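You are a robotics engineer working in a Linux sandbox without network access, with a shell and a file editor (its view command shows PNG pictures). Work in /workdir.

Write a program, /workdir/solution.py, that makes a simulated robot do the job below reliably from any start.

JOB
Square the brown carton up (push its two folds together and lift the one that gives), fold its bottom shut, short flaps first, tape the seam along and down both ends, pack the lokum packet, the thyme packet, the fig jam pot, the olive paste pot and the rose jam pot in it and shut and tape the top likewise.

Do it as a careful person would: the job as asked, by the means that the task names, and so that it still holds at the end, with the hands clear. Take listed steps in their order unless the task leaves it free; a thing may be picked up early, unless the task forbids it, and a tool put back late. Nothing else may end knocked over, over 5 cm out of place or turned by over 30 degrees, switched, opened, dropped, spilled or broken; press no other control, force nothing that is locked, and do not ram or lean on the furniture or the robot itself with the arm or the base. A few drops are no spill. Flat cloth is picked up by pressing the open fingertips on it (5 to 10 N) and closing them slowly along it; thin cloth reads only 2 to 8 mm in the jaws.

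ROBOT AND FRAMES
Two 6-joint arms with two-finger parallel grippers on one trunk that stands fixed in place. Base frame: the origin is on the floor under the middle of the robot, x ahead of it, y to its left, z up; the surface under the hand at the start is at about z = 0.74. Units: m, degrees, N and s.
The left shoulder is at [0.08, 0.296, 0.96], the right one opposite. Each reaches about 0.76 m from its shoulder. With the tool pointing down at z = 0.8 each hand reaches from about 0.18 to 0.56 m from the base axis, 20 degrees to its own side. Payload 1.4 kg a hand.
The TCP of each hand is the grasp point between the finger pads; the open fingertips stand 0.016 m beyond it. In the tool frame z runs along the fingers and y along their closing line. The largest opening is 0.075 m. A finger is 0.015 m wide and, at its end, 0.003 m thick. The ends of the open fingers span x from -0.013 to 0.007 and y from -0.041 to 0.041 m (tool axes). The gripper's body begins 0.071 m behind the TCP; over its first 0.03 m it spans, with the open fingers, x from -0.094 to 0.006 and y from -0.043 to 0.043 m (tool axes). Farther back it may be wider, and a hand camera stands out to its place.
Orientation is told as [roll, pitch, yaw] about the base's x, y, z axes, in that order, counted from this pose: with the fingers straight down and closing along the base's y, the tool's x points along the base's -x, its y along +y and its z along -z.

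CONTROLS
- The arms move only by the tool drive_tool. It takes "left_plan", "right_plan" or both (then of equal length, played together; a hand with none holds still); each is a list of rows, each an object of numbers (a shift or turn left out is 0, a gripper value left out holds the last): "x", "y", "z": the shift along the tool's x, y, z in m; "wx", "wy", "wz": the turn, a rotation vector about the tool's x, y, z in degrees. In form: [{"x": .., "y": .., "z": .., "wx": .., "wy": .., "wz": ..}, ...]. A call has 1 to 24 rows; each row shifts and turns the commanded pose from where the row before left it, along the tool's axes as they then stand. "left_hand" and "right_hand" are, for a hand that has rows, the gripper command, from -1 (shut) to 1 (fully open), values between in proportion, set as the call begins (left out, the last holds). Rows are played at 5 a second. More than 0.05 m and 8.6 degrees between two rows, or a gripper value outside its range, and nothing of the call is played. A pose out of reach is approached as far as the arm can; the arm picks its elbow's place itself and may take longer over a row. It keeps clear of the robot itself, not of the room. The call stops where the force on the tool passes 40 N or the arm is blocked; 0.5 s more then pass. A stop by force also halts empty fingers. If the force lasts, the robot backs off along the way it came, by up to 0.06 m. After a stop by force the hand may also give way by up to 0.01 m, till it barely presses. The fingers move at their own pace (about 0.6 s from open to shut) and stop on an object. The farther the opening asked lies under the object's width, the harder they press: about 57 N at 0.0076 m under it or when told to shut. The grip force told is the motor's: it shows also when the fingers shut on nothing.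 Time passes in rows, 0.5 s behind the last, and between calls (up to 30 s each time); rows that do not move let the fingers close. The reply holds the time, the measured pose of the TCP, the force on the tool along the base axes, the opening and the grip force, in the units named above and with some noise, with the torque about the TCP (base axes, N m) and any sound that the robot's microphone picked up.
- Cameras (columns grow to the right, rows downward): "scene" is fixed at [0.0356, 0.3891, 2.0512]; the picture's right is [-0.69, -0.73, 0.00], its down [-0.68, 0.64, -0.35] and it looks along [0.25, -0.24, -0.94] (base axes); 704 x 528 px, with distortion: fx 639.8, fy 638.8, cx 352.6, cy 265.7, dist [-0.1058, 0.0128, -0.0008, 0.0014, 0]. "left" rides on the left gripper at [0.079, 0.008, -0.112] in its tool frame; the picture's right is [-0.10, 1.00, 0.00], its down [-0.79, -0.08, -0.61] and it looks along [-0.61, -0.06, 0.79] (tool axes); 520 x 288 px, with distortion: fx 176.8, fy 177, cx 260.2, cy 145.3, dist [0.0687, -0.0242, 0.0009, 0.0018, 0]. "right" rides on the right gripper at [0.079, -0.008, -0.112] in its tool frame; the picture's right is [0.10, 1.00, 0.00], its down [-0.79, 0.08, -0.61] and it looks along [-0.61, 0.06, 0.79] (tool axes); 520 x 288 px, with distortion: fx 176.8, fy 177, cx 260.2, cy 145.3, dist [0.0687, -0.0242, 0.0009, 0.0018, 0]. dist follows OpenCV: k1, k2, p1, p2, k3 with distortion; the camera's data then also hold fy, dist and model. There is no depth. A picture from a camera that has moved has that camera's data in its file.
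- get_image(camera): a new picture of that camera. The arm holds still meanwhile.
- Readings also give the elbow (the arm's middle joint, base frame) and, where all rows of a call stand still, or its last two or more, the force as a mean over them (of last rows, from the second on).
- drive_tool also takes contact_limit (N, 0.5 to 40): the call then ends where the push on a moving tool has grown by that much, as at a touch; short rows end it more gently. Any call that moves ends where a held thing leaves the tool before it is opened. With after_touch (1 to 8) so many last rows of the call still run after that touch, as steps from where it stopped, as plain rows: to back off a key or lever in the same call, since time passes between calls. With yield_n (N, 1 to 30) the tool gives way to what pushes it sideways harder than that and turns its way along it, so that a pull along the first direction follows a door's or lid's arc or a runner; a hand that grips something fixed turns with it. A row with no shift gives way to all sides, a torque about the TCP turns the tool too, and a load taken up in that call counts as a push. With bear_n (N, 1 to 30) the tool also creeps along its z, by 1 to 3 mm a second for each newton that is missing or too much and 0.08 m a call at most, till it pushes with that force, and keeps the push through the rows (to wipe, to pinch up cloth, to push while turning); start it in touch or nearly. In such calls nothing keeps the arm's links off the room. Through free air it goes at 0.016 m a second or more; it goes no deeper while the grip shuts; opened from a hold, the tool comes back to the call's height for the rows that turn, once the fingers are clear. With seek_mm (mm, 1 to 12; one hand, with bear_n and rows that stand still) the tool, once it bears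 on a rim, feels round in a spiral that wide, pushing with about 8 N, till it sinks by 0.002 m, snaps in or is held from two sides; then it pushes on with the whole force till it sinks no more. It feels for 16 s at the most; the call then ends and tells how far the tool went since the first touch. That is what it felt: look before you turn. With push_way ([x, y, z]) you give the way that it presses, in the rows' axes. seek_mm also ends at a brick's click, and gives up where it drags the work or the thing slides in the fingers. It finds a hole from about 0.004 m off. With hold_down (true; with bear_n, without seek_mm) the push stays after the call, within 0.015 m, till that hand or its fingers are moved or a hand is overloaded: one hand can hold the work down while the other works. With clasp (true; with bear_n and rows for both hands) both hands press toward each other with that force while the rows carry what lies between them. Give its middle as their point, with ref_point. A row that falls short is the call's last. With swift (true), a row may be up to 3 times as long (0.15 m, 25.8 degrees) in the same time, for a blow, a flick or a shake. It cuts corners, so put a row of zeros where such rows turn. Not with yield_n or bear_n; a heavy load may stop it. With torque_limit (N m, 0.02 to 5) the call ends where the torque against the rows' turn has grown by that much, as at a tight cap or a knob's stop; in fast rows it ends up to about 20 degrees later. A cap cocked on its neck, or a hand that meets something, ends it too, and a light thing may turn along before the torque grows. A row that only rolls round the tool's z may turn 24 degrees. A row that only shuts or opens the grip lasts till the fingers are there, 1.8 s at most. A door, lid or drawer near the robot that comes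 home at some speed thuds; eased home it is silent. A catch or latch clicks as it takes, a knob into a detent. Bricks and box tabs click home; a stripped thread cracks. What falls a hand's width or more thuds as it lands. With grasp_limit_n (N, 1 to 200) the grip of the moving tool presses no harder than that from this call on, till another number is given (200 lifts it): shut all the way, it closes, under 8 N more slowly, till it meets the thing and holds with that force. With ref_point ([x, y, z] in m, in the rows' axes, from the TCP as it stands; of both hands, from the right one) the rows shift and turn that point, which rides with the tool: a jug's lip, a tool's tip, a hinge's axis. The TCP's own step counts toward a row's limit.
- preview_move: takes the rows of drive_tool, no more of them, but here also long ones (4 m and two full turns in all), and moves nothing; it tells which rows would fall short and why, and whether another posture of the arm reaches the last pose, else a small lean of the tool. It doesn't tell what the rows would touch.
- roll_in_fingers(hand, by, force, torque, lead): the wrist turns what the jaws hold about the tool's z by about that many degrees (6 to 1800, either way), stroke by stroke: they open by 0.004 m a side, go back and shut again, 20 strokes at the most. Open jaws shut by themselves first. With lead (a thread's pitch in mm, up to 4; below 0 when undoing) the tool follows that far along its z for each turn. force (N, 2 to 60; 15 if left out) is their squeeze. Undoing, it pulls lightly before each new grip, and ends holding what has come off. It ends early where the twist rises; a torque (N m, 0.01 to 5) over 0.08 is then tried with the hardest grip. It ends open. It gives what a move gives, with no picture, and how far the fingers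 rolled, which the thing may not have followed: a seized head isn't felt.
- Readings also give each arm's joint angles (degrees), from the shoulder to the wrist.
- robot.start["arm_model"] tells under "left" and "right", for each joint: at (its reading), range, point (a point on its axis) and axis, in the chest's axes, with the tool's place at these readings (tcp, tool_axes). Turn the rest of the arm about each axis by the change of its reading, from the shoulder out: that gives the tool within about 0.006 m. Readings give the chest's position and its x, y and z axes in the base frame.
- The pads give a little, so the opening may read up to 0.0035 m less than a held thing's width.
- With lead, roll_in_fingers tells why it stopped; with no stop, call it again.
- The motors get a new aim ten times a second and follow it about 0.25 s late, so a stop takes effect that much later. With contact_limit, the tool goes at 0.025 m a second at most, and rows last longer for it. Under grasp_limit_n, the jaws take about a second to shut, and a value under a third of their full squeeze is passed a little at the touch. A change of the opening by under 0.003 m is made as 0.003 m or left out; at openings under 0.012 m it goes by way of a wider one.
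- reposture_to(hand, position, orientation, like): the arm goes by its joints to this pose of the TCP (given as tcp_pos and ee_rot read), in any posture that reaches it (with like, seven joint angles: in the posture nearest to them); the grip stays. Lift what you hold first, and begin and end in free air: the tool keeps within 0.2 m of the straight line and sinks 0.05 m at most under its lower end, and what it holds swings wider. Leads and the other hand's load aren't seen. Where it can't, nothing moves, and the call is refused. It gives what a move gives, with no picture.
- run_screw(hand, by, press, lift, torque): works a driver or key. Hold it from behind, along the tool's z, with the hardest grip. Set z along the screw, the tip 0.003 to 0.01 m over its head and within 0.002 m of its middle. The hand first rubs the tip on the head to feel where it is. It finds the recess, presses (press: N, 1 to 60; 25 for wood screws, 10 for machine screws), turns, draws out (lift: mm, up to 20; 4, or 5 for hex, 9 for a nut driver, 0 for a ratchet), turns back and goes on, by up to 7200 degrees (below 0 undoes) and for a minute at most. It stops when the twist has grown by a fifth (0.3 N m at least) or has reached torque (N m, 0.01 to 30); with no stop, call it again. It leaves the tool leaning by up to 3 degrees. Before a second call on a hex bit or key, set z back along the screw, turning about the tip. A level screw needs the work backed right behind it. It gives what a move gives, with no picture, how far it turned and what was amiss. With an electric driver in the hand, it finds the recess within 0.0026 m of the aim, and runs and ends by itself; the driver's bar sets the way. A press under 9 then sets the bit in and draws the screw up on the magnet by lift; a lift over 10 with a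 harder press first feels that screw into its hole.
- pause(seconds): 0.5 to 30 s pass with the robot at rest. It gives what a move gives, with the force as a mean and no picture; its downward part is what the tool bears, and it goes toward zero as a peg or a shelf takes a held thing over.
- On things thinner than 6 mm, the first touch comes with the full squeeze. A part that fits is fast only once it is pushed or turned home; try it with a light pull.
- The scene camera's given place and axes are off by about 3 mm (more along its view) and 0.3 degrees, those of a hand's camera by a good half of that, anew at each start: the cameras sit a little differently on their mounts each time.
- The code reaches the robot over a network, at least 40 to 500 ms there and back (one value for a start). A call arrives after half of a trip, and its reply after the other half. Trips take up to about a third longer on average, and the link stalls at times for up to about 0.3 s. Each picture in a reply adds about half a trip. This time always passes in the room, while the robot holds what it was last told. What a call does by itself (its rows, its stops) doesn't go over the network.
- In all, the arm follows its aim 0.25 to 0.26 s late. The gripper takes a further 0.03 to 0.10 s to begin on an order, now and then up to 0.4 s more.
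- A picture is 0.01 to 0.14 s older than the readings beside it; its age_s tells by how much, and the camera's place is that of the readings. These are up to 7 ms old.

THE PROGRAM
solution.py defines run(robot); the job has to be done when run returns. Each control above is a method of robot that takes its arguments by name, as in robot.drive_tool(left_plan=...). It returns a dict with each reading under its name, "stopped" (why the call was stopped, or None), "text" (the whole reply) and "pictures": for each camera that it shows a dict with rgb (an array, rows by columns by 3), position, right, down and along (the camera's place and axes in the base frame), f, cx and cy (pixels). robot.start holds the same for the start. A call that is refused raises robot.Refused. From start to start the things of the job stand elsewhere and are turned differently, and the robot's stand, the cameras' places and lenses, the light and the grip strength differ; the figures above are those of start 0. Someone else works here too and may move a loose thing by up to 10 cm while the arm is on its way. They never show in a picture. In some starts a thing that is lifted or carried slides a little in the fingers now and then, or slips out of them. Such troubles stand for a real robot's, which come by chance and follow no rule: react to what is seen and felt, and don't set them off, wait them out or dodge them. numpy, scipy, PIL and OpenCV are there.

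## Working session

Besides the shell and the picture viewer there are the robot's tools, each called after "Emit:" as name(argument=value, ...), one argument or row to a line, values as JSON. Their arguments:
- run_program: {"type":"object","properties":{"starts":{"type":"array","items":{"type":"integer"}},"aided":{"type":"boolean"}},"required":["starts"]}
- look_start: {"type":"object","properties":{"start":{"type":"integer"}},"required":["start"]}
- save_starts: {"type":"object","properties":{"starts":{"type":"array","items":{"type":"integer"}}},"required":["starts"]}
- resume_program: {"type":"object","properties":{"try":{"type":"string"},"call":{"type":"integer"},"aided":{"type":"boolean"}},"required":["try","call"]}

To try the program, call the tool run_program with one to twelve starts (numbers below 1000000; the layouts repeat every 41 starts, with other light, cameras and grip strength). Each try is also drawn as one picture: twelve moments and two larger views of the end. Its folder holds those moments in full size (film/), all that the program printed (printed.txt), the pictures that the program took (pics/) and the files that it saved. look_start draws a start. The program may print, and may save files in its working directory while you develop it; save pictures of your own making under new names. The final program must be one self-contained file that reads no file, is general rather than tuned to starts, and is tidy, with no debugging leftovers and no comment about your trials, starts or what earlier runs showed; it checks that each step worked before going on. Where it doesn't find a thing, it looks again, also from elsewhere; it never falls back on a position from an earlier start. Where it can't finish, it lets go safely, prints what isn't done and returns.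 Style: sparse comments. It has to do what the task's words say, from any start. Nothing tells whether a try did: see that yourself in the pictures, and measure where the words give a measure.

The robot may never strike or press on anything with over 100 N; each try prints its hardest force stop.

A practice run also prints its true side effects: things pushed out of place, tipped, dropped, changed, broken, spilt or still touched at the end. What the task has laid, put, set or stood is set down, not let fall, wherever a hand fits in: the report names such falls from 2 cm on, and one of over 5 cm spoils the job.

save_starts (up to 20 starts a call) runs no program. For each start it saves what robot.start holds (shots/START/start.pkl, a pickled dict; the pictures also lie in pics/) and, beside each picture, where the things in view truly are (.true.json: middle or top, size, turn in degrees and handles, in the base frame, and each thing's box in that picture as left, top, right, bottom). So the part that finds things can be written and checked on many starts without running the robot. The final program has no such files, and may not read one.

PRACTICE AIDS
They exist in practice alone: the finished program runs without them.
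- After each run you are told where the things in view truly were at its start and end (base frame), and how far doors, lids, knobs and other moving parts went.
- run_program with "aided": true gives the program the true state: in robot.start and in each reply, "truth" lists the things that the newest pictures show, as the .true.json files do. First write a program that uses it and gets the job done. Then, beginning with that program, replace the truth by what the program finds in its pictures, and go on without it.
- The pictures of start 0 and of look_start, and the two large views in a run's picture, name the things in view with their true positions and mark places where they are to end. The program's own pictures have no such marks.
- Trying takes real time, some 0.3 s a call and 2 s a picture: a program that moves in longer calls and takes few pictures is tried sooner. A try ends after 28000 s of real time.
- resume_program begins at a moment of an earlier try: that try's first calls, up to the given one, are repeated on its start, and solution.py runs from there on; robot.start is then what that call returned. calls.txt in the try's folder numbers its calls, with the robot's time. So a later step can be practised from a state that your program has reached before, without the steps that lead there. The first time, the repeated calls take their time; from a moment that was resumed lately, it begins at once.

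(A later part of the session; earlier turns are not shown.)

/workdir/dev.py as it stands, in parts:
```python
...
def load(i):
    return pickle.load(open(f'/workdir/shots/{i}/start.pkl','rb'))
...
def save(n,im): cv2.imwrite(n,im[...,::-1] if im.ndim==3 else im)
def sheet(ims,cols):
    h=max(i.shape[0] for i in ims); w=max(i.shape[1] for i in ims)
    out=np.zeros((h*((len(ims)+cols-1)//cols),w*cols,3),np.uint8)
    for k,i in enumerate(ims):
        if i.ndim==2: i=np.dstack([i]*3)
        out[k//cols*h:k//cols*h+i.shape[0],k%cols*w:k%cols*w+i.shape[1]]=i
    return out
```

View /workdir/v/m0.png

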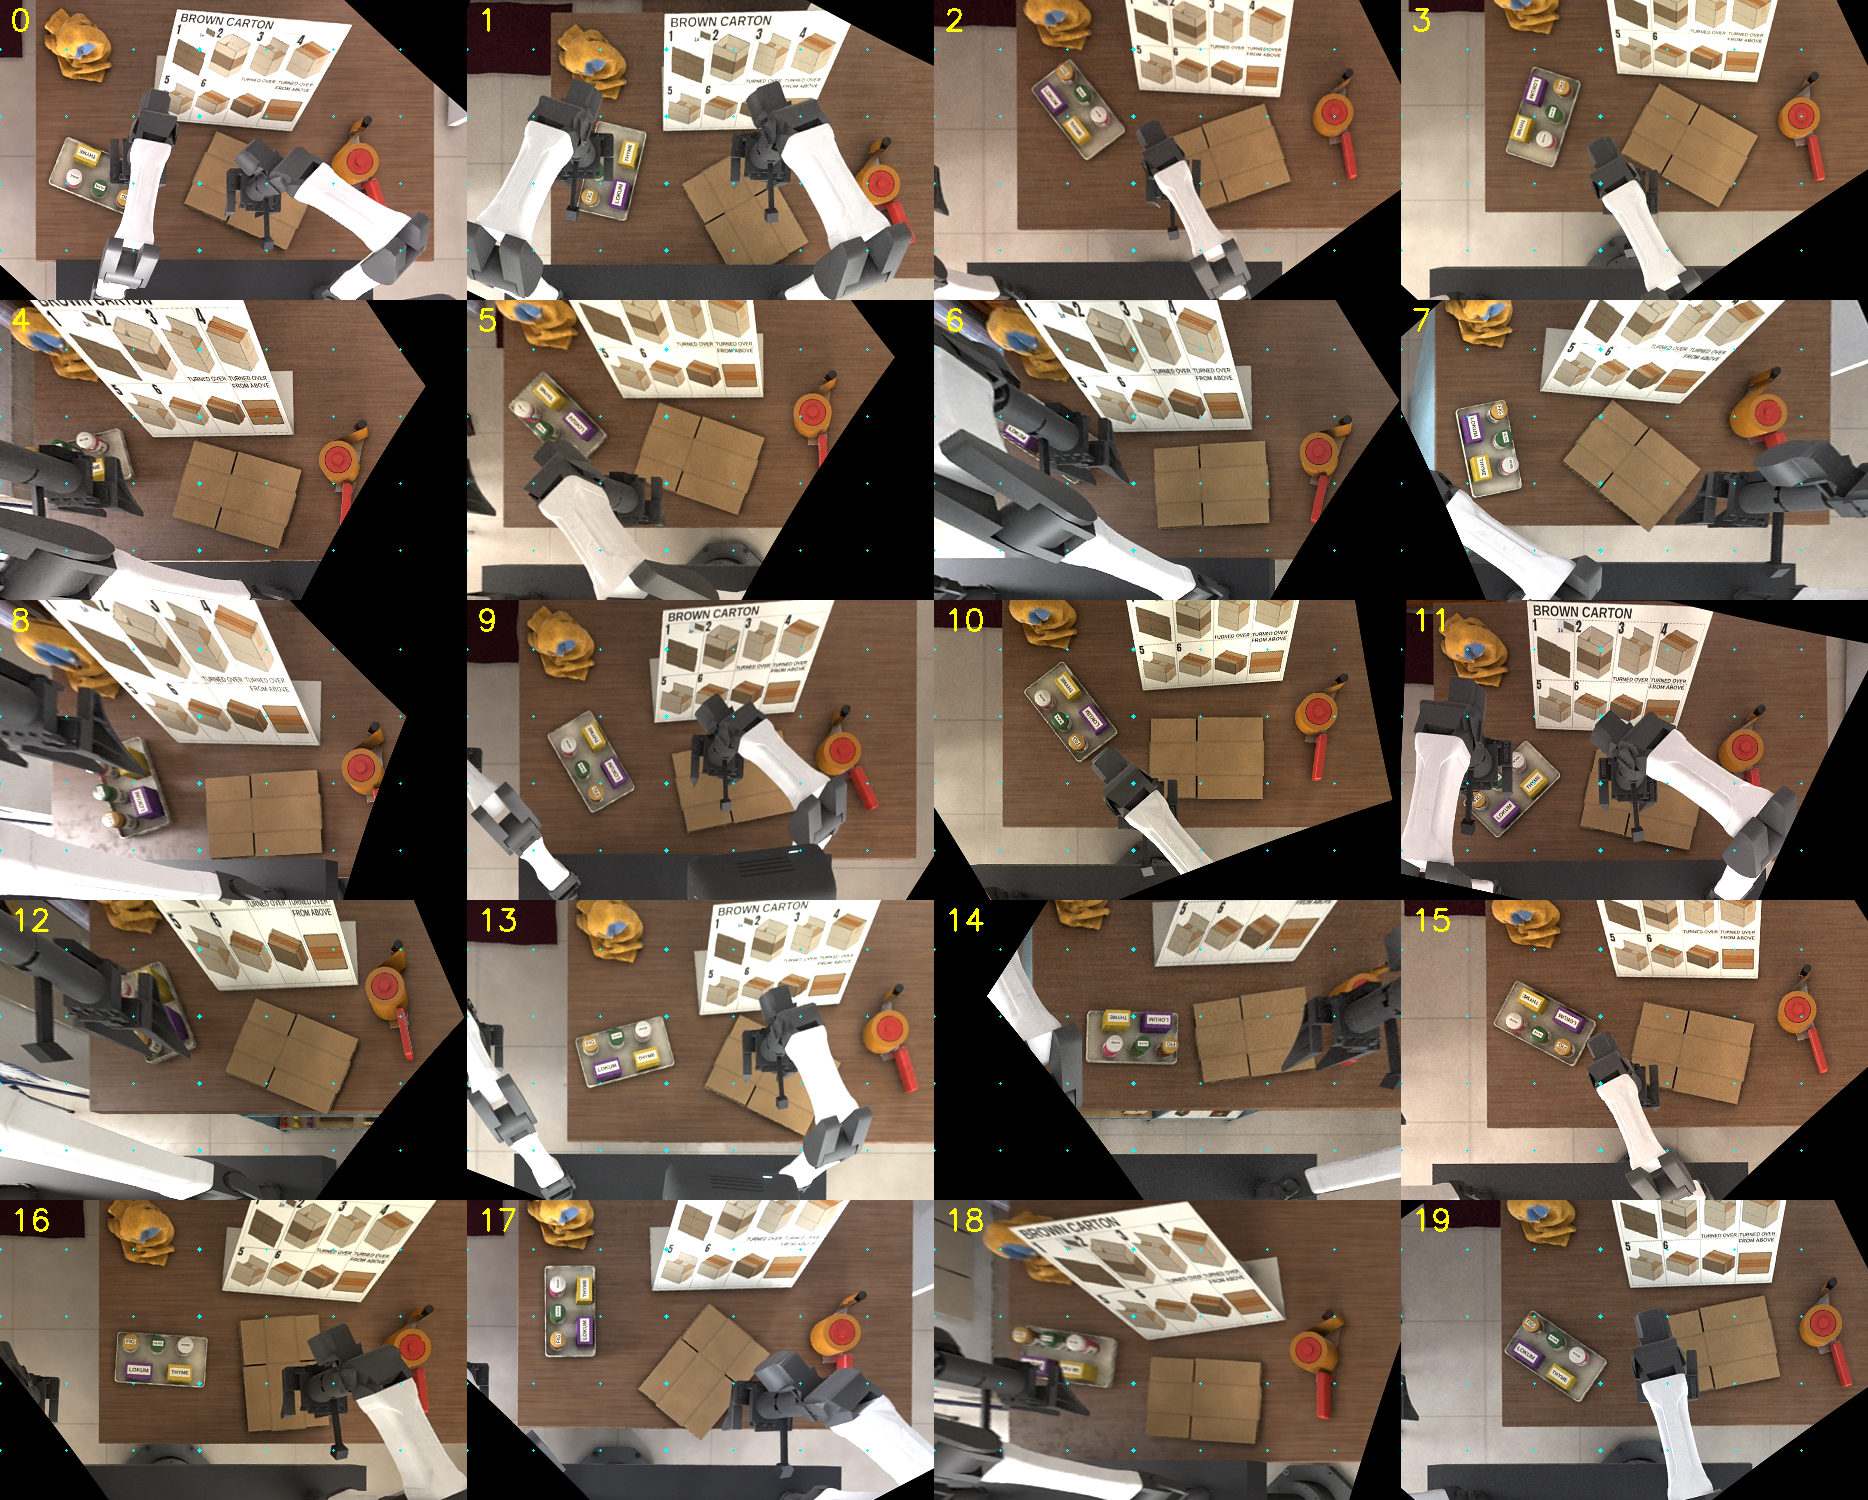

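View /workdir/v/m1.png

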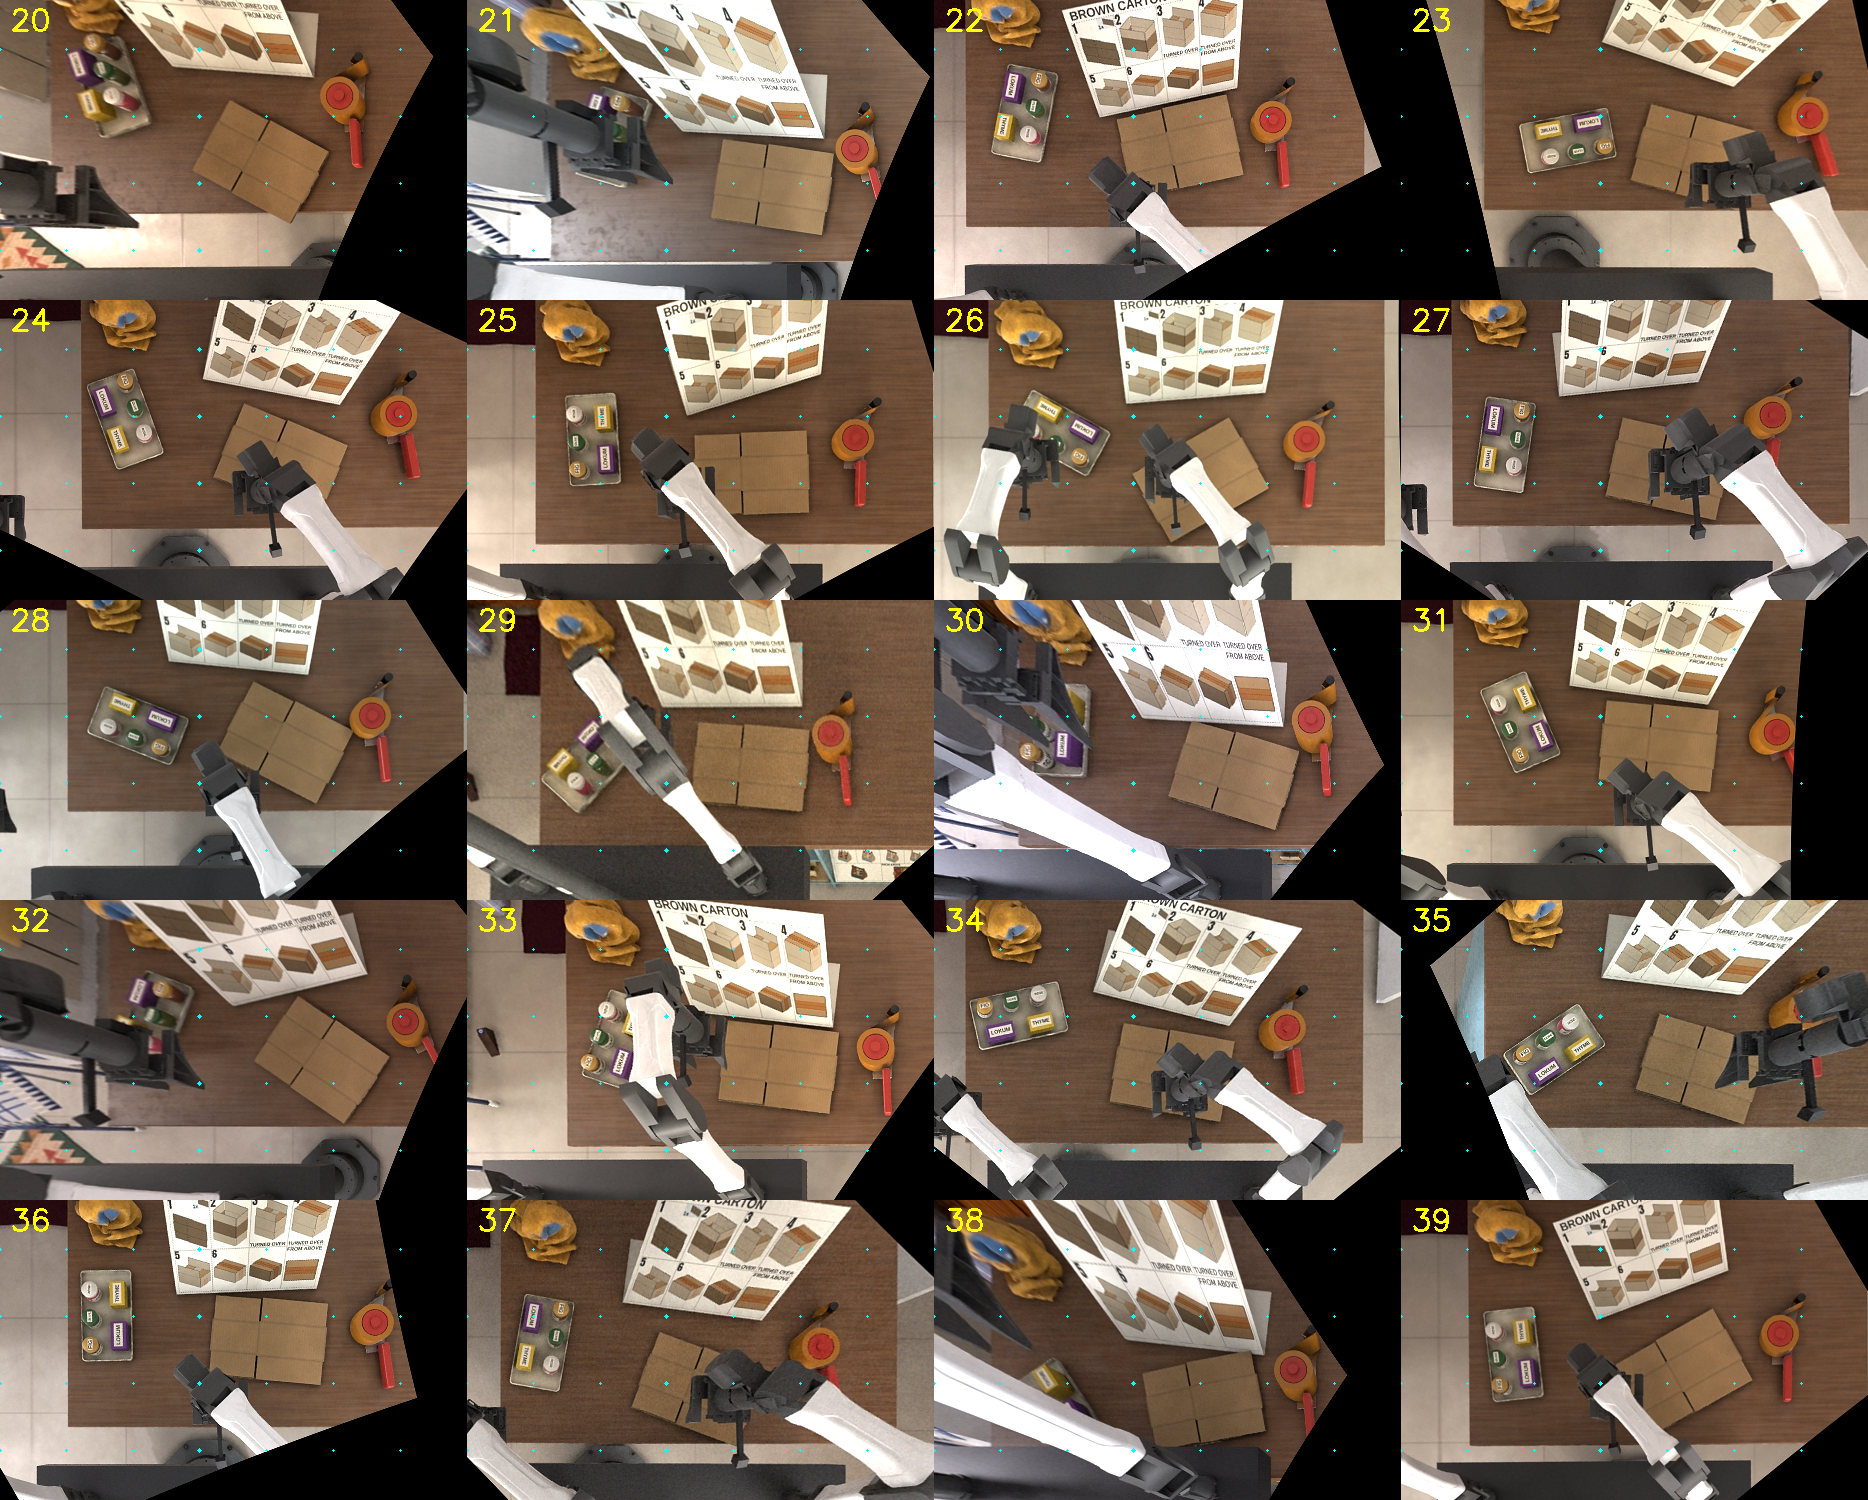

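View /workdir/runs/003_start10/pics/000_scene.png

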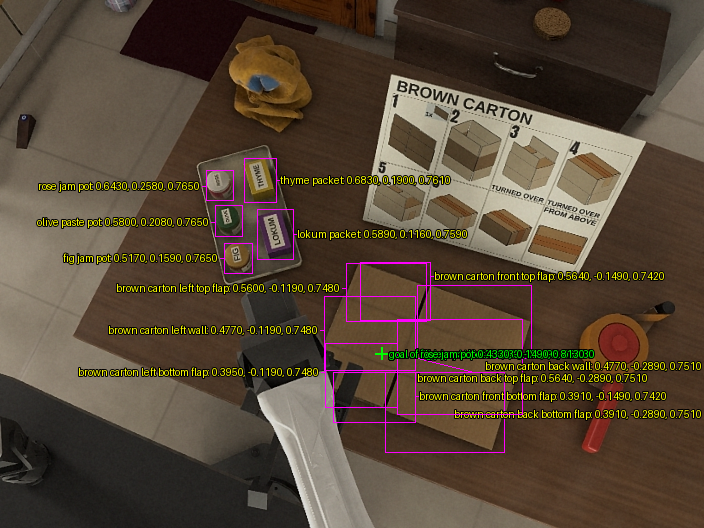

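```bash
cd /workdir
cat > kin.py <<'E'
import numpy as np
from scipy.spatial.transform import Rotation as Rot
DOWN=np.diag([-1.,1.,-1.])
def rv(v): return Rot.from_rotvec(np.asarray(v,float),degrees=True).as_matrix()
def rz(a): return rv([0,0,a])
def ry(a): return rv([0,a,0])
def rx(a): return rv([a,0,0])
def rot_of(e): return Rot.from_euler('xyz',e,degrees=True).as_matrix()@DOWN
def eul_of(R): return Rot.from_matrix(R@DOWN).as_euler('xyz',degrees=True)
def unit(v):
    v=np.asarray(v,float); return v/np.linalg.norm(v)
def ang(A,B): return np.degrees(Rot.from_matrix(A.T@B).magnitude())
class Model:
    def __init__(s,start,side):
        m=start['arm_model'][side]; s.m=m; s.side=side
        s.c=np.array(start['chest position'])
        s.at=np.array(m['at']); s.pt=np.array(m['point'])+s.c; s.ax=np.array(m['axis'])
        s.tcp=np.array(m['tcp'])+s.c; s.R=np.array(m['tool_axes']).T
    def fk(s,q):
        R=np.eye(3); t=np.zeros(3); pts=[]
        for i in range(7):
            pts.append(R@s.pt[i]+t)
            if i==2: continue
            Q=rv(unit(s.ax[i])*(q[i]-s.at[i]))
            t=t+R@(s.pt[i]-Q@s.pt[i]); R=R@Q
        return R@s.tcp+t,R@s.R,pts
E
python3 - <<'E'
from dev import *
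from kin import *
np.set_printoptions(precision=4,suppress=True)
for i in [0,5,10]:
  s=load(i)
  for side in ['left','right']:
    m=Model(s,side)
    p,R,pts=m.fk([0,0,0,90,90,90,0]); print(side,p,eul_of(R)); print(np.array(pts))
    if i==0:
      for k in [0,1,3,4,5,6]:
        q=np.array([0,0,0,90,90,90,0.]); q[k]+=10
        p2,R2,_=m.fk(q); print(k,p2-p,eul_of(R2))
      print(eul_of(m.R),s[side+'_ee_rot'])
E
```

```text
left [0.2809 0.2999 1.0436] [-0.0004 -0.0033 -0.005 ]
[[0.0599 0.3    0.9191]
 [0.0799 0.3    0.96  ]
 [0.0799 0.3    0.96  ]
 [0.0799 0.3    1.224 ]
 [0.3249 0.2999 1.284 ]
 [0.3644 0.3    1.21  ]
 [0.3249 0.3    1.1747]]
0 [-0.0034 -0.0384  0.    ] [ -0.0004  -0.0033 -10.005 ]
1 [ 0.0115 -0.     -0.0362] [-0.0003  9.9967 -0.005 ]
3 [-0.0344  0.     -0.0322] [-0.0003  9.9967 -0.005 ]
4 [-0.0411  0.      0.0113] [-0.0003  9.9967 -0.005 ]
5 [0.     0.0289 0.0025] [ 9.9996 -0.0033 -0.0048]
6 [ 0.0007 -0.0076  0.    ] [-0.0009 -0.0032  9.995 ]
[ 0.4986 -0.2117 -0.0754] [0.5, -0.2, -0.1]
right [ 0.2809 -0.3     1.0436] [0.0007 0.0081 0.0107]
[[ 0.0599 -0.3     0.9191]
 [ 0.0799 -0.3     0.96  ]
 [ 0.0799 -0.3     0.96  ]
 [ 0.08   -0.3     1.2241]
 [ 0.325  -0.3     1.284 ]
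 [ 0.3645 -0.3     1.21  ]
 [ 0.3249 -0.3     1.1747]]
0 [-0.0034  0.0384  0.    ] [ 0.0007  0.0081 10.0107]
1 [ 0.0115  0.     -0.0362] [ 0.0024 10.0081  0.0108]
3 [-0.0344 -0.     -0.0321] [ 0.0024 10.0081  0.0108]
4 [-0.0411 -0.      0.0113] [ 0.0024 10.0081  0.0108]
5 [ 0.     -0.0289  0.0025] [-9.9993  0.0098  0.0106]
6 [ 0.0007  0.0076 -0.    ] [-0.0008  0.008  -9.9893]
[-0.1608 -0.2346  0.2009] [-0.2, -0.2, 0.2]
left [0.281  0.3002 1.0439] [-0.0003  0.0063 -0.0006]
[[0.06   0.3002 0.9193]
 [0.08   0.3002 0.9602]
 [0.08   0.3002 0.9602]
 [0.08   0.3002 1.2242]
 [0.325  0.3002 1.2842]
 [0.3645 0.3002 1.2102]
 [0.325  0.3002 1.1749]]
right [ 0.281  -0.2998  1.0439] [-0.0028 -0.0002 -0.0026]
[[ 0.06   -0.2998  0.9193]
 [ 0.08   -0.2998  0.9602]
 [ 0.08   -0.2998  0.9602]
 [ 0.08   -0.2997  1.2242]
 [ 0.325  -0.2998  1.2842]
 [ 0.3645 -0.2998  1.2102]
 [ 0.325  -0.2998  1.1749]]
left [0.2809 0.3001 1.0439] [-0.0013  0.0021 -0.0058]
[[0.06   0.3001 0.9193]
 [0.08   0.3    0.9602]
 [0.08   0.3    0.9602]
 [0.08   0.3001 1.2242]
 [0.325  0.3001 1.2842]
 [0.3645 0.3001 1.2102]
 [0.325  0.3    1.1749]]
right [ 0.2811 -0.2998  1.0439] [-0.0003 -0.0071  0.0018]
[[ 0.06   -0.2999  0.9193]
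 [ 0.08   -0.2999  0.9602]
 [ 0.08   -0.2999  0.9602]
 [ 0.08   -0.2999  1.2242]
 [ 0.3251 -0.2999  1.2842]
 [ 0.3646 -0.2999  1.2102]
 [ 0.325  -0.2998  1.1749]]
```

```bash
cd /workdir; cat > base.py <<'E'
import numpy as np, cv2, os, sys
from scipy.spatial.transform import Rotation as Rot
np.set_printoptions(precision=4,suppress=True,linewidth=200)
DOWN=np.diag([-1.,1.,-1.])
X,Y,Z=np.eye(3)
def V(*a): return np.array(a,float)
def rv(v): return Rot.from_rotvec(np.asarray(v,float),degrees=True).as_matrix()
def rvec(R): return Rot.from_matrix(R).as_rotvec(degrees=True)
def rz(a): return rv([0,0,a])
def ry(a): return rv([0,a,0])
def rx(a): return rv([a,0,0])
def rot_of(e): return Rot.from_euler('xyz',e,degrees=True).as_matrix()@DOWN
def eul_of(R): return Rot.from_matrix(R@DOWN).as_euler('xyz',degrees=True)
def unit(v):
    v=np.asarray(v,float); return v/np.linalg.norm(v)
def ang(A,B): return np.degrees(Rot.from_matrix(A.T@B).magnitude())
def frame(z,x=None,y=None):
    z=unit(z)
    if y is not None:
        y=unit(y-z*np.dot(y,z)); x=np.cross(y,z)
    else:
        x=unit(x-z*np.dot(x,z)); y=np.cross(z,x)
    return np.column_stack([x,y,z])
SG={'left':1,'right':-1}
LO=V(-148,-88,2,-88,2,-118); HI=V(173,118,175,88,178,118)
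FORE=np.hypot(.245,.06); FA=np.degrees(np.arctan2(.06,.245))
def ik(side,p,R):
    s=SG[side]
    w=p-R@V(.044,0,.1664)-V(.06,.3*s,.96)
    q1=np.degrees(np.arctan2(w[1],w[0]))
    M=rz(-q1)@R@DOWN
    t,q5,q6=Rot.from_matrix(M).as_euler('YXZ',degrees=True)
    r=np.hypot(w[0],w[1])-.02+.074*np.sin(np.radians(t)); h=w[2]+.074*np.cos(np.radians(t))
    d=np.hypot(r,h)
    c=(.264**2+FORE**2-d*d)/(2*.264*FORE)
    over=max(0,d-(.264+FORE))
    inner=np.degrees(np.arccos(np.clip(c,-1,1)))
    q3=180-inner+FA
    b=np.degrees(np.arccos(np.clip((.264**2+d*d-FORE**2)/(2*.264*d),-1,1)))
    q2=np.degrees(np.arctan2(r,h))-b
    q4=(t+180-q2-q3+180)%360-180
    return V(-s*q1,q2,q3,q4,90+s*q5,s*q6),d
def margin(side,p,R):
    q,d=ik(side,p,R)
    return min((q-LO).min(),(HI-q).min(),(.513-d)*500)
def fk(side,j):
    s=SG[side]; j=list(j)
    if len(j)==7: j=j[:2]+j[3:]
    A=rz(-s*j[0]); p0=V(.06,.3*s,.96)+A@V(.02,0,0)
    e=p0+A@ry(j[1])@V(0,0,.264); w4=e+A@ry(j[1]+j[2]-90)@V(.245,0,.06)
    B=A@ry(j[1]+j[2]+j[3]-180); w=w4+B@V(0,0,-.074)
    R=B@rx(s*(j[4]-90))@rz(s*j[5])@DOWN
    return w+R@V(.044,0,.1664),R,[p0,e,w4,w]
class Bot:
    def __init__(s,robot):
        s.r=robot; s.last=robot.start; s.n=0
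        s.cmd={h:s.pose(h) for h in SG}
    def pose(s,h): return np.array(s.last[h+'_tcp_pos']),rot_of(s.last[h+'_ee_rot'])
    def rows(s,h,way,n):
        p,R=s.cmd[h]; out=[]
        for (p2,R2),k in zip(way,n):
            d=(p2-p)/k; w=rvec(R.T@R2)/k
            for i in range(k):
                t=R.T@d; out.append((dict(x=t[0],y=t[1],z=t[2],wx=w[0],wy=w[1],wz=w[2]),(p+d,R@rv(w))))
                p=p+d; R=R@rv(w)
        return out
    def go(s,left=None,right=None,step=.03,turn=7,gl=None,gr=None,hold=0,**kw):
        ways={h:([w] if isinstance(w,tuple) else w) for h,w in (('left',left),('right',right)) if w is not None}
        m=len(next(iter(ways.values())))
        n=[1]*m
        for h,w in ways.items():
            a=s.cmd[h]
            for i,b in enumerate(w):
                n[i]=max(n[i],int(np.ceil(np.linalg.norm(b[0]-a[0])/step-1e-9)),int(np.ceil(ang(a[1],b[1])/turn-1e-9))); a=b
        rows={h:s.rows(h,w,n) for h,w in ways.items()}
        for h in rows: rows[h]+=[(dict(x=0),rows[h][-1][1])]*hold
        N=sum(n)+hold
        for i in range(0,N,24):
            a={h+'_plan':[{k:float(v) for k,v in r[0].items()} for r in rows[h][i:i+24]] for h in rows}
            if gl is not None and 'left' in rows: a['left_hand']=gl
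            if gr is not None and 'right' in rows: a['right_hand']=gr
            s.last=s.r.drive_tool(**a,**kw); s.n+=1
            if s.last['stopped']:
                print('STOP',s.last['stopped'])
                for h in rows: s.cmd[h]=s.pose(h)
                return False
            for h in rows: s.cmd[h]=rows[h][i:i+24][-1][1]
        return True
    def show(s,tag='',hands=SG):
        for h in hands:
            p,R=s.pose(h)
            print(tag,s.n,h[0],'t',s.last['time'],'p',p,'err',(p-s.cmd[h][0])*1000,'rerr',rvec(R@s.cmd[h][1].T).round(1),'F',s.last[h+'_ft_force'],'w',s.last[h+'_gripper_width'],s.last[h+'_grip_force'])
    def pic(s,c):
        r=s.r.get_image(camera=c); s.n+=1
        return r['pictures'][c]
def look(h,eye,at,up=Z):
    s=SG[h]
    along=unit(np.array(at)-eye); right=unit(np.cross(along,up)); down=np.cross(along,right)
    C=np.column_stack([right,down,along])
    a=unit([-.61,-.06*s,.79]); r=unit([-.10*s,1,0]); r=unit(r-a*(a@r))
    T=np.column_stack([r,np.cross(a,r),a])
    R=C@T.T
    return np.array(eye)-R@V(.079,.008*s,-.112),R
E
cat > solution.py <<'E'
import sys,os
sys.path.insert(0,'/workdir')
print(os.getcwd(),os.listdir('.'))
from base import *
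def run(robot):
    b=Bot(robot)
    print([a for a in dir(robot) if not a.startswith('_')])
    b.show()
    b.go(right=(V(.35,-.45,.95),DOWN)); b.show(); print(b.last['text']); print(b.last.keys(), b.last['pictures'].keys())
    b.go(right=(V(.35,-.45,.95),DOWN)); b.show()
    b.go(right=(V(.35,-.45,.95),DOWN)); b.show()
    for eye,at,up in [((.42,-.52,1.0),(.58,-.56,.76),X),((.50,-.56,.97),(.62,-.58,.76),X),((.55,-.42,.93),(.63,-.58,.76),Z),((.50,-.40,.92),(.52,-.57,.76),Z),((.35,-.55,.92),(.52,-.57,.76),Z),((.5,-.25,.98),(.72,-.25,.85),Z)]:
        P=look('right',V(*eye),V(*at),up)
        print(P[0],eul_of(P[1]),ik('right',*P))
        b.go(right=P); b.show('',['right']); b.pic('right'); b.pic('scene')
E
python3 - <<'E'
from base import *
from dev import load
s=load(10)
for h in SG:
    p,R=np.array(s[h+'_tcp_pos']),rot_of(s[h+'_ee_rot'])
    print(ik(h,p,R),s[h+'_joint angles'],fk(h,s[h+'_joint angles'])[0]-p)
for eye,at,up in [((.42,-.52,1.0),(.58,-.56,.76),X),((.50,-.56,.97),(.62,-.58,.76),X),((.55,-.42,.93),(.63,-.58,.76),Z),((.50,-.40,.92),(.52,-.57,.76),Z),((.35,-.55,.92),(.52,-.57,.76),Z),((.5,-.25,.98),(.72,-.25,.85),Z)]:
    P=look('right',V(*eye),V(*at),up)
    print(P[0],eul_of(P[1]),ik('right',*P),margin('right',*P))
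E
```

```text
(array([-35.0077,   5.2369,  91.3617,  83.0092,  90.2149, -34.7078]), np.float64(0.40239024516123784)) [-34.9, 5.3, 0.0, 91.3, 83.0, 90.3, -34.6] [ 0.0004 -0.0001  0.    ]
(array([42.0009, 13.0077, 82.6196, 84.0473, 89.4861, 41.8028]), np.float64(0.4258588262532848)) [42.0, 13.0, 0.0, 82.7, 84.0, 89.5, 41.8] [-0.     -0.0001 -0.0003]
[ 0.5003 -0.5385  0.8902] [  12.6465   70.93   -169.9066] (array([-40.8187,  39.757 , 131.119 , -57.8855,  54.708 , 161.8988]), np.float64(0.2685451920488909)) -43.898807986815086
[ 0.573  -0.5713  0.8543] [  0.5589  67.5513 178.3008] (array([-37.6855,  52.2394, 108.3328, -43.6997,  57.6462, 164.5969]), np.float64(0.35029227235555305)) -46.596916572557205
[ 0.5961 -0.5127  0.8398] [-44.5414  81.9419  71.6942] (array([  -7.2066,   71.1972,   92.8428,  -63.7888,  145.8466, -165.8171]), np.float64(0.3981786324527786)) -47.8171483318759
[ 0.5119 -0.5036  0.8307] [-47.0247  82.2702  49.3791] (array([  -4.5171,   67.2312,  101.2655,  -53.0979,  167.6569, -149.445 ]), np.float64(0.3729871972014491)) -31.444969562793403
[ 0.4535 -0.5624  0.8307] [-47.0247  82.2702 125.9594] (array([ -46.5632,   66.9839,  128.7103,  -98.8594,   50.3927, -178.6982]), np.float64(0.27774433089263145)) -60.698188458325916
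[ 0.6211 -0.2502  0.9153] [-142.0251   80.8159   38.2887] (array([   7.6939,   62.5725,  113.3054,  -93.1714,   97.6775, -175.2982]), np.float64(0.33352254448429075)) -57.298244423718586
```

```bash
cd /workdir; cat > solution.py <<'E'
import sys,os
sys.path.insert(0,'/workdir')
print(os.getcwd(),os.listdir('.'))
from base import *
VIEWS=[((.40,-.52,.99),(.56,-.56,.76),-X),((.50,-.56,.98),(.62,-.58,.76),-X),((.52,-.42,.97),(.63,-.58,.76),-Z),((.42,-.40,.97),(.55,-.57,.76),-Z),((.33,-.55,.96),(.55,-.57,.76),-Z),((.46,-.25,1.0),(.72,-.25,.85),-Z)]
def run(robot):
    b=Bot(robot)
    print([a for a in dir(robot) if not a.startswith('_')])
    b.show()
    b.go(right=(V(.35,-.45,.95),DOWN)); b.show(); print(b.last['text']); print(b.last.keys(), b.last['pictures'].keys())
    b.go(right=(V(.35,-.45,.95),DOWN)); b.show()
    b.go(right=(V(.35,-.45,.95),DOWN)); b.show()
    for eye,at,up in VIEWS:
        P=look('right',V(*eye),V(*at),up)
        print(P[0],eul_of(P[1]),ik('right',*P))
        b.go(right=P); b.show('',['right']); b.pic('right'); b.pic('scene')
E
python3 - <<'E'
from solution import *
for eye,at,up in VIEWS:
    P=look('right',V(*eye),V(*at),up)
    print(P[0],eul_of(P[1]),ik('right',*P),margin('right',*P))
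E
```

```text
/workdir ['NOTES.md', 'shots', 'solution.py', 'base.py', 'kin.py', 'v', 'dev.py', 'pics', 'start0', 'runs']
[ 0.4727 -0.5397  0.8752] [-10.1151   2.3476  -6.1767] (array([-24.8727,  69.2717,  21.2853,  88.3889, 100.3281, -18.999 ]), np.float64(0.5151279841690198)) -1.0639920845099127
[ 0.5603 -0.5709  0.8571] [-6.1111  8.6964 -6.567 ] (array([-24.6033,  78.2912,  13.7608,  94.3332,  98.4979, -18.0266]), np.float64(0.6286196627772078)) -57.809831388603904
[ 0.5705 -0.493   0.8653] [  0.5355  -4.9204 -61.1882] (array([-22.769 ,  74.6709,  13.7608,  87.3772,  92.6351,  38.2997]), np.float64(0.5621964084880751)) -24.598204244037525
[ 0.4771 -0.4743  0.8697] [  0.8144  -7.6921 -58.322 ] (array([-24.4376,  45.7319,  64.9334,  62.4849,  93.6015,  33.614 ]), np.float64(0.46564291393358087)) 23.67854303320957
[ 0.4273 -0.5586  0.8636] [  1.0476  -9.9824 -10.9576] (array([-34.7559,  44.0846,  69.1364,  58.0492,  85.0283, -23.5101]), np.float64(0.4571592059658675)) 27.92039701706625
[ 0.5759 -0.2498  0.9263] [  2.3572 -22.0922  -6.127 ] (array([ 5.2971, 48.3548, 48.5651, 60.9506, 91.9551, 10.5815]), np.float64(0.4926237412696362)) 10.188129365181902
```

```bash
cd /workdir; sed -i 's/^VIEWS=.*/VIEWS=[((.38,-.52,.99),(.60,-.56,.76),-X),((.46,-.55,.95),(.70,-.59,.76),-X),((.50,-.42,.95),(.66,-.60,.76),-Z),((.42,-.40,.97),(.55,-.57,.76),-Z),((.33,-.55,.96),(.55,-.57,.76),-Z),((.46,-.25,1.0),(.72,-.25,.85),-Z)]/' solution.py; python3 - <<'E'
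from solution import *
for eye,at,up in VIEWS:
    P=look('right',V(*eye),V(*at),up)
    print(P[0],eul_of(P[1]),ik('right',*P),margin('right',*P))
E
```

```text
/workdir ['NOTES.md', 'shots', 'solution.py', 'base.py', 'kin.py', 'v', 'dev.py', 'pics', 'start0', 'runs']
[ 0.4698 -0.5376  0.8876] [-9.2881 -6.3572 -4.6821] (array([-25.9517,  50.0179,  53.9496,  66.746 ,  96.3594, -21.2697]), np.float64(0.4848321648251821)) 14.083917587408957
[ 0.5629 -0.5685  0.861 ] [-10.8216 -14.0623  -2.9494] (array([-25.074 ,  74.7885,  13.7608,  74.4232,  94.821 , -21.5081]), np.float64(0.5374457201921486)) -12.222860096074317
[ 0.5693 -0.4976  0.8604] [  1.4491 -13.8478 -54.2126] (array([-21.7409,  74.174 ,  13.7608,  79.5509,  96.1495,  31.6208]), np.float64(0.5305128869934919)) -8.756443496745925
[ 0.4771 -0.4743  0.8697] [  0.8144  -7.6921 -58.322 ] (array([-24.4376,  45.7319,  64.9334,  62.4849,  93.6015,  33.614 ]), np.float64(0.46564291393358087)) 23.67854303320957
[ 0.4273 -0.5586  0.8636] [  1.0476  -9.9824 -10.9576] (array([-34.7559,  44.0846,  69.1364,  58.0492,  85.0283, -23.5101]), np.float64(0.4571592059658675)) 27.92039701706625
[ 0.5759 -0.2498  0.9263] [  2.3572 -22.0922  -6.127 ] (array([ 5.2971, 48.3548, 48.5651, 60.9506, 91.9551, 10.5815]), np.float64(0.4926237412696362)) 10.188129365181902
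```

Emit:
run_program(
  starts=[10],
  aided=true,
)

```text
start 10: the program ran to its end; ended at 18 s after 21 calls; force stops 0; side effects: none; picture: runs/004_start10/film.png
truly, at the start (base frame, m): brown carton middle [0.477, -0.149, 0.742], turned -90.0 degrees; lokum packet middle [0.589, 0.116, 0.759], turned 38.0 degrees; brown carton inside top [0.433, -0.149, 0.813], turned -90.0 degrees; thyme packet middle [0.683, 0.19, 0.761], turned 38.0 degrees; fig jam pot middle [0.517, 0.159, 0.765], turned 38.0 degrees; olive paste pot middle [0.58, 0.208, 0.765], turned 38.0 degrees; rose jam pot middle [0.643, 0.258, 0.765], turned 38.0 degrees; brown carton left bottom flap middle [0.395, -0.119, 0.748], turned to 0.0 degrees (shut 90.0, open 0.0); brown carton front bottom flap middle [0.391, -0.149, 0.742], turned to 0.0 degrees (shut 90.0, open 0.0); brown carton left wall middle [0.477, -0.119, 0.748], turned to 2.0 degrees (shut 90.0, open 0.0); brown carton back bottom flap middle [0.391, -0.289, 0.751], turned to 0.0 degrees (shut 90.0, open 0.0); brown carton back wall middle [0.477, -0.289, 0.751], turned to 178.0 degrees (shut 90.0, open 0.0); brown carton left top flap middle [0.56, -0.119, 0.748], turned to 0.0 degrees (shut 90.0, open 0.0); brown carton front top flap middle [0.564, -0.149, 0.742], turned to 0.0 degrees (shut 90.0, open 0.0); brown carton back top flap middle [0.564, -0.289, 0.751], turned to 0.0 degrees (shut 90.0, open 0.0)
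truly, at the end (base frame, m): brown carton middle [0.477, -0.149, 0.742], turned -90.0 degrees; lokum packet middle [0.589, 0.116, 0.759], turned 38.0 degrees; brown carton inside top [0.433, -0.149, 0.813], turned -90.0 degrees; thyme packet middle [0.683, 0.19, 0.761], turned 38.0 degrees; fig jam pot middle [0.517, 0.159, 0.765], turned 38.0 degrees; olive paste pot middle [0.58, 0.208, 0.765], turned 38.0 degrees; rose jam pot middle [0.643, 0.258, 0.765], turned 38.0 degrees; brown carton back top flap middle [0.564, -0.289, 0.751], turned to 0.0 degrees (shut 90.0, open 0.0); brown carton back wall middle [0.477, -0.289, 0.751], turned to 178.0 degrees (shut 90.0, open 0.0); brown carton front top flap middle [0.564, -0.149, 0.742], turned to 0.0 degrees (shut 90.0, open 0.0); brown carton left top flap middle [0.56, -0.119, 0.748], turned to 0.0 degrees (shut 90.0, open 0.0); brown carton left wall middle [0.477, -0.119, 0.748], turned to 2.0 degrees (shut 90.0, open 0.0); brown carton back bottom flap middle [0.391, -0.289, 0.751], turned to 0.0 degrees (shut 90.0, open 0.0); brown carton front bottom flap middle [0.391, -0.149, 0.742], turned to 0.0 degrees (shut 90.0, open 0.0); carton leaflet middle [0.793, -0.229, 0.873], turned -86.0 degrees; brown carton left bottom flap middle [0.395, -0.119, 0.748], turned to 0.0 degrees (shut 90.0, open 0.0)
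truly, parts that move: brown carton left bottom flap turns from 90 (shut) to 0 (open) degrees: 0 at the start, 0 to 0 on the way, 0 at the end; brown carton front bottom flap turns from 90 (shut) to 0 (open) degrees: 0 at the start, 0 to 0 on the way, 0 at the end; brown carton left wall turns from 90 (shut) to 0 (open) degrees: 2 at the start, 2 to 2 on the way, 2 at the end; brown carton back bottom flap turns from 90 (shut) to 0 (open) degrees: 0 at the start, 0 to 0 on the way, 0 at the end; brown carton back wall turns from 90 (shut) to 0 (open) degrees: 178 at the start, 178 to 178 on the way, 178 at the end; brown carton left top flap turns from 90 (shut) to 0 (open) degrees: 0 at the start, 0 to 0 on the way, 0 at the end; brown carton front top flap turns from 90 (shut) to 0 (open) degrees: 0 at the start, 0 to 0 on the way, 0 at the end; brown carton back top flap turns from 90 (shut) to 0 (open) degrees: 0 at the start, 0 to 0 on the way, 0 at the end
t_ft_force', 'left_wrist_torque', 'left_gripper_width', 'left_grip_force', 'left_joint angles', 'left_elbow', 'right_tcp_pos', 'right_ee_rot', 'right_ft_force', 'right_wrist_torque', 'right_gripper_width', 'right_grip_force', 'right_joint angles', 'right_elbow', "right joints allow a turn about the tool's z of", 'chest position', 'chest axes', 'truth', 'pictures']) dict_keys([])
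 2 l t 4.0 p [0.2582 0.47   1.0138] err [ 0.1 -0.1  0. ] rerr [0. 0. 0.] F [0.4, -0.2, 0.4] w 0.075 0.0
 2 r t 4.0 p [ 0.3501 -0.4488  0.95  ] err [0.1 1.2 0. ] rerr [-0.4 -0.1 -0.2] F [-4.1, 3.6, -2.8] w 0.075 0.1
 3 l t 4.8 p [0.2582 0.47   1.0138] err [ 0.1 -0.1  0. ] rerr [0. 0. 0.] F [0.0, -0.4, 0.0] w 0.075 0.0
 3 r t 4.8 p [ 0.3501 -0.4488  0.9501] err [0.1 1.2 0.1] rerr [-0.4 -0.1 -0.2] F [-4.3, 2.6, -1.0] w 0.075 0.2
[ 0.4698 -0.5376  0.8876] [-9.2881 -6.3572 -4.6821] (array([-25.9517,  50.0179,  53.9496,  66.746 ,  96.3594, -21.2697]), np.float64(0.4848321648251821))
 4 r t 6.7 p [ 0.4716 -0.5337  0.8905] err [1.8385 3.867  2.8878] rerr [ 0.1 -0.6  0.7] F [4.1, -2.0, 1.6] w 0.075 0.0
[ 0.5629 -0.5685  0.861 ] [-10.8216 -14.0623  -2.9494] (array([-25.074 ,  74.7885,  13.7608,  74.4232,  94.821 , -21.5081]), np.float64(0.5374457201921486))
 7 r t 8.1 p [ 0.5298 -0.5583  0.8783] err [-33.1119  10.1901  17.2733] rerr [-0.1  1.7 -0.5] F [-5.2, 2.3, 0.7] w 0.075 0.0
[ 0.5693 -0.4976  0.8604] [  1.4491 -13.8478 -54.2126] (array([-21.7409,  74.174 ,  13.7608,  79.5509,  96.1495,  31.6208]), np.float64(0.5305128869934919))
 10 r t 10.6 p [ 0.5302 -0.4853  0.8652] err [-39.0824  12.2875   4.8053] rerr [ 1.4  3.8 -0.4] F [13.6, -4.9, 1.4] w 0.075 0.0
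[ 0.4771 -0.4743  0.8697] [  0.8144  -7.6921 -58.322 ] (array([-24.4376,  45.7319,  64.9334,  62.4849,  93.6015,  33.614 ]), np.float64(0.46564291393358087))
 13 r t 12.2 p [ 0.4439 -0.4619  0.8817] err [-33.239   12.4317  11.9942] rerr [0.2 3.4 0.3] F [10.2, -3.8, 1.3] w 0.075 0.1
[ 0.4273 -0.5586  0.8636] [  1.0476  -9.9824 -10.9576] (array([-34.7559,  44.0846,  69.1364,  58.0492,  85.0283, -23.5101]), np.float64(0.4571592059658675))
 16 r t 14.5 p [ 0.3917 -0.5435  0.8753] err [-35.6278  15.111   11.7476] rerr [ 0.8  3.7 -0.8] F [4.6, -3.4, -0.8] w 0.075 0.1
[ 0.5759 -0.2498  0.9263] [  2.3572 -22.0922  -6.127 ] (array([ 5.2971, 48.3548, 48.5651, 60.9506, 91.9551, 10.5815]), np.float64(0.4926237412696362))
 19 r t 17.8 p [ 0.5451 -0.2394  0.9429] err [-30.7503  10.364   16.5725] rerr [ 1.   2.3 -0.3] F [-9.1, -1.7, -3.2] w 0.075 0.1
```

```bash
cd /workdir; ls runs/004_start10 runs/004_start10/*/; head -c 2500 runs/004_start10/printed.txt; echo; head -c 1200 runs/004_start10/calls.txt; python3 - <<'E'
from dev import *
import glob
ims=[cv2.resize(cv2.imread(f)[::-1,::-1,::-1],None,fx=1.8,fy=1.8,interpolation=cv2.INTER_CUBIC) for f in sorted(glob.glob('runs/004_start10/pics/*right.png'))[-6:]]
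save('v/a.png',sheet(ims,2))
E
```

```text
runs/004_start10:
calls.txt
film
film.png
pics
printed.txt
solution.py

runs/004_start10/film/:
00_0s.png
01_7s.png
02_7s.png
03_7s.png
04_8s.png
05_11s.png
06_11s.png
07_12s.png
08_15s.png
09_18s.png
10_18s.png
11_18s.png

runs/004_start10/pics/:
000_left.json
000_left.png
000_right.json
000_right.png
000_scene.json
000_scene.png
006_right.json
006_right.png
007_scene.json
007_scene.png
009_right.json
009_right.png
010_scene.json
010_scene.png
012_right.json
012_right.png
013_scene.json
013_scene.png
015_right.json
015_right.png
016_scene.json
016_scene.png
018_right.json
018_right.png
019_scene.json
019_scene.png
021_right.json
021_right.png
022_scene.json
022_scene.png
/workdir/runs/004_start10 ['.link', 'solution.py', 'printed.txt', 'pics']
['Refused', 'start']
 0 l t 0.0 p [0.2581 0.4701 1.0138] err [0. 0. 0.] rerr [0. 0. 0.] F [-0.6, -0.3, 0.5] w 0.075 0.1
 0 r t 0.0 p [ 0.2606 -0.0779  1.0126] err [0. 0. 0.] rerr [0. 0. 0.] F [-0.6, -0.3, -0.6] w 0.075 0.1
 1 l t 3.2 p [0.2583 0.4699 1.0138] err [ 0.2 -0.2  0. ] rerr [0. 0. 0.] F [-0.4, -0.5, -0.2] w 0.075 0.1
 1 r t 3.2 p [ 0.3494 -0.4481  0.9499] err [-0.6  1.9 -0.1] rerr [-0.3  0.1 -0.2] F [-7.5, 4.8, -3.4] w 0.075 0.1
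time: 3.2
left_tcp_pos: [0.2583, 0.4699, 1.0138]
left_ee_rot: [0.4, -0.2, 0.3]
left_ft_force: [-0.4, -0.5, -0.2]
left_wrist_torque: [0.02, -0.02, 0.0]
left_gripper_width: 0.075
left_grip_force: 0.1
left_joint angles: [-34.9, 5.3, 0.0, 91.3, 83.0, 90.3, -34.6]
left_elbow: [0.096, 0.3249, 1.223]
right_tcp_pos: [0.3494, -0.4481, 0.9499]
right_ee_rot: [-0.3, 0.1, -0.2]
right_ft_force: [-7.5, 4.8, -3.4]
right_wrist_torque: [-0.09, -0.02, -0.09]
right_gripper_width: 0.075
right_grip_force: 0.1
right_joint angles: [-23.8, 20.6, 0.0, 87.0, 72.3, 90.3, -23.7]
right_elbow: [0.1629, -0.3461, 1.2071]
right joints allow a turn about the tool's z of: [150.0, -90.0]
chest position: [0.0, 0.0001, 0.9602]
chest axes: [[1.0, 0.0, 0.0], [0.0, 1.0, 0.0], [0.0, 0.0, 1.0]]
dict_keys(['stopped', 'text', 'time', 'left_tcp_pos', 'left_ee_rot', 'left_ft_force', 'left_wrist_torque', 'left_gripper_width', 'left_grip_force', 'left_joint angles', 'left_elbow', 'right_tcp_pos', 'right_ee_rot', 'right_ft_force', 'right_wrist_torque', 'right_gripper_width', 'right_grip_force', 'right_joint angles', 'right_elbow', "right joints allow a turn about the tool's z of", 'chest position', 'chest axes', 'truth', 'pictures']) dict_keys([])
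 2 l t 4.0 p [0.2582 0.47   1.0138] err [ 0.1 -0.1  0. ] rerr [0. 0. 0.] F [0.4, -0.2, 0.4] w 0.075 0.0
 2 r t 4.0 p [ 0.3501 -0.4488  0.95  ] err [0.1 1.2 0. ] rerr [-0.4 -0.1 -0.2] F [-4.1, 3.6, -2.8] w 0.075 0.1
 3 l t 4.8 p [0.2582 0.47   1.0138] err [ 0.1 -0.1  0. ] rerr [0. 0. 0.] F [0.0, -0.4, 0.0] w 0.075 0.0
 3 r t 4.8 p [ 0.3501 -0.4488  0.9501] err [0.1 1.2 0.1] rerr [-0.4 -0.1 -0.2] F [-4.3, 2.6, -1.0] w 0.075 0.2
[ 0.4698 -0.5376  0.8876] [-9.2881 -6.3572 -4.6821] (array([-25.9517,  50.0179,  53.9496,  66.746 ,  96.3594, -21.2697]), np.float64(0.4848321648251821))
 4 r t 6.7 p [ 0.4716 -0.5337  0.8905] err [1.8385 3.867  2.8878] rerr [ 0.1 -0.6  0.7] F [4.1, -2.0, 1.6] w 0.075 0.0
[ 0.5629 -0.5685  0.861 ] [-10.8216 -14.0623  -2.9494] (array([
1 3.2 s drive_tool
2 4.0 s drive_tool
3 4.8 s drive_tool
4 6.7 s drive_tool
5 6.7 s get_image
6 6.9 s get_image
7 8.1 s drive_tool
8 8.2 s get_image
9 8.3 s get_image
10 10.6 s drive_tool
11 10.7 s get_image
12 10.8 s get_image
13 12.2 s drive_tool
14 12.3 s get_image
15 12.4 s get_image
16 14.5 s drive_tool
17 14.6 s get_image
18 14.7 s get_image
19 17.8 s drive_tool
20 17.8 s get_image
21 18.0 s get_image
```

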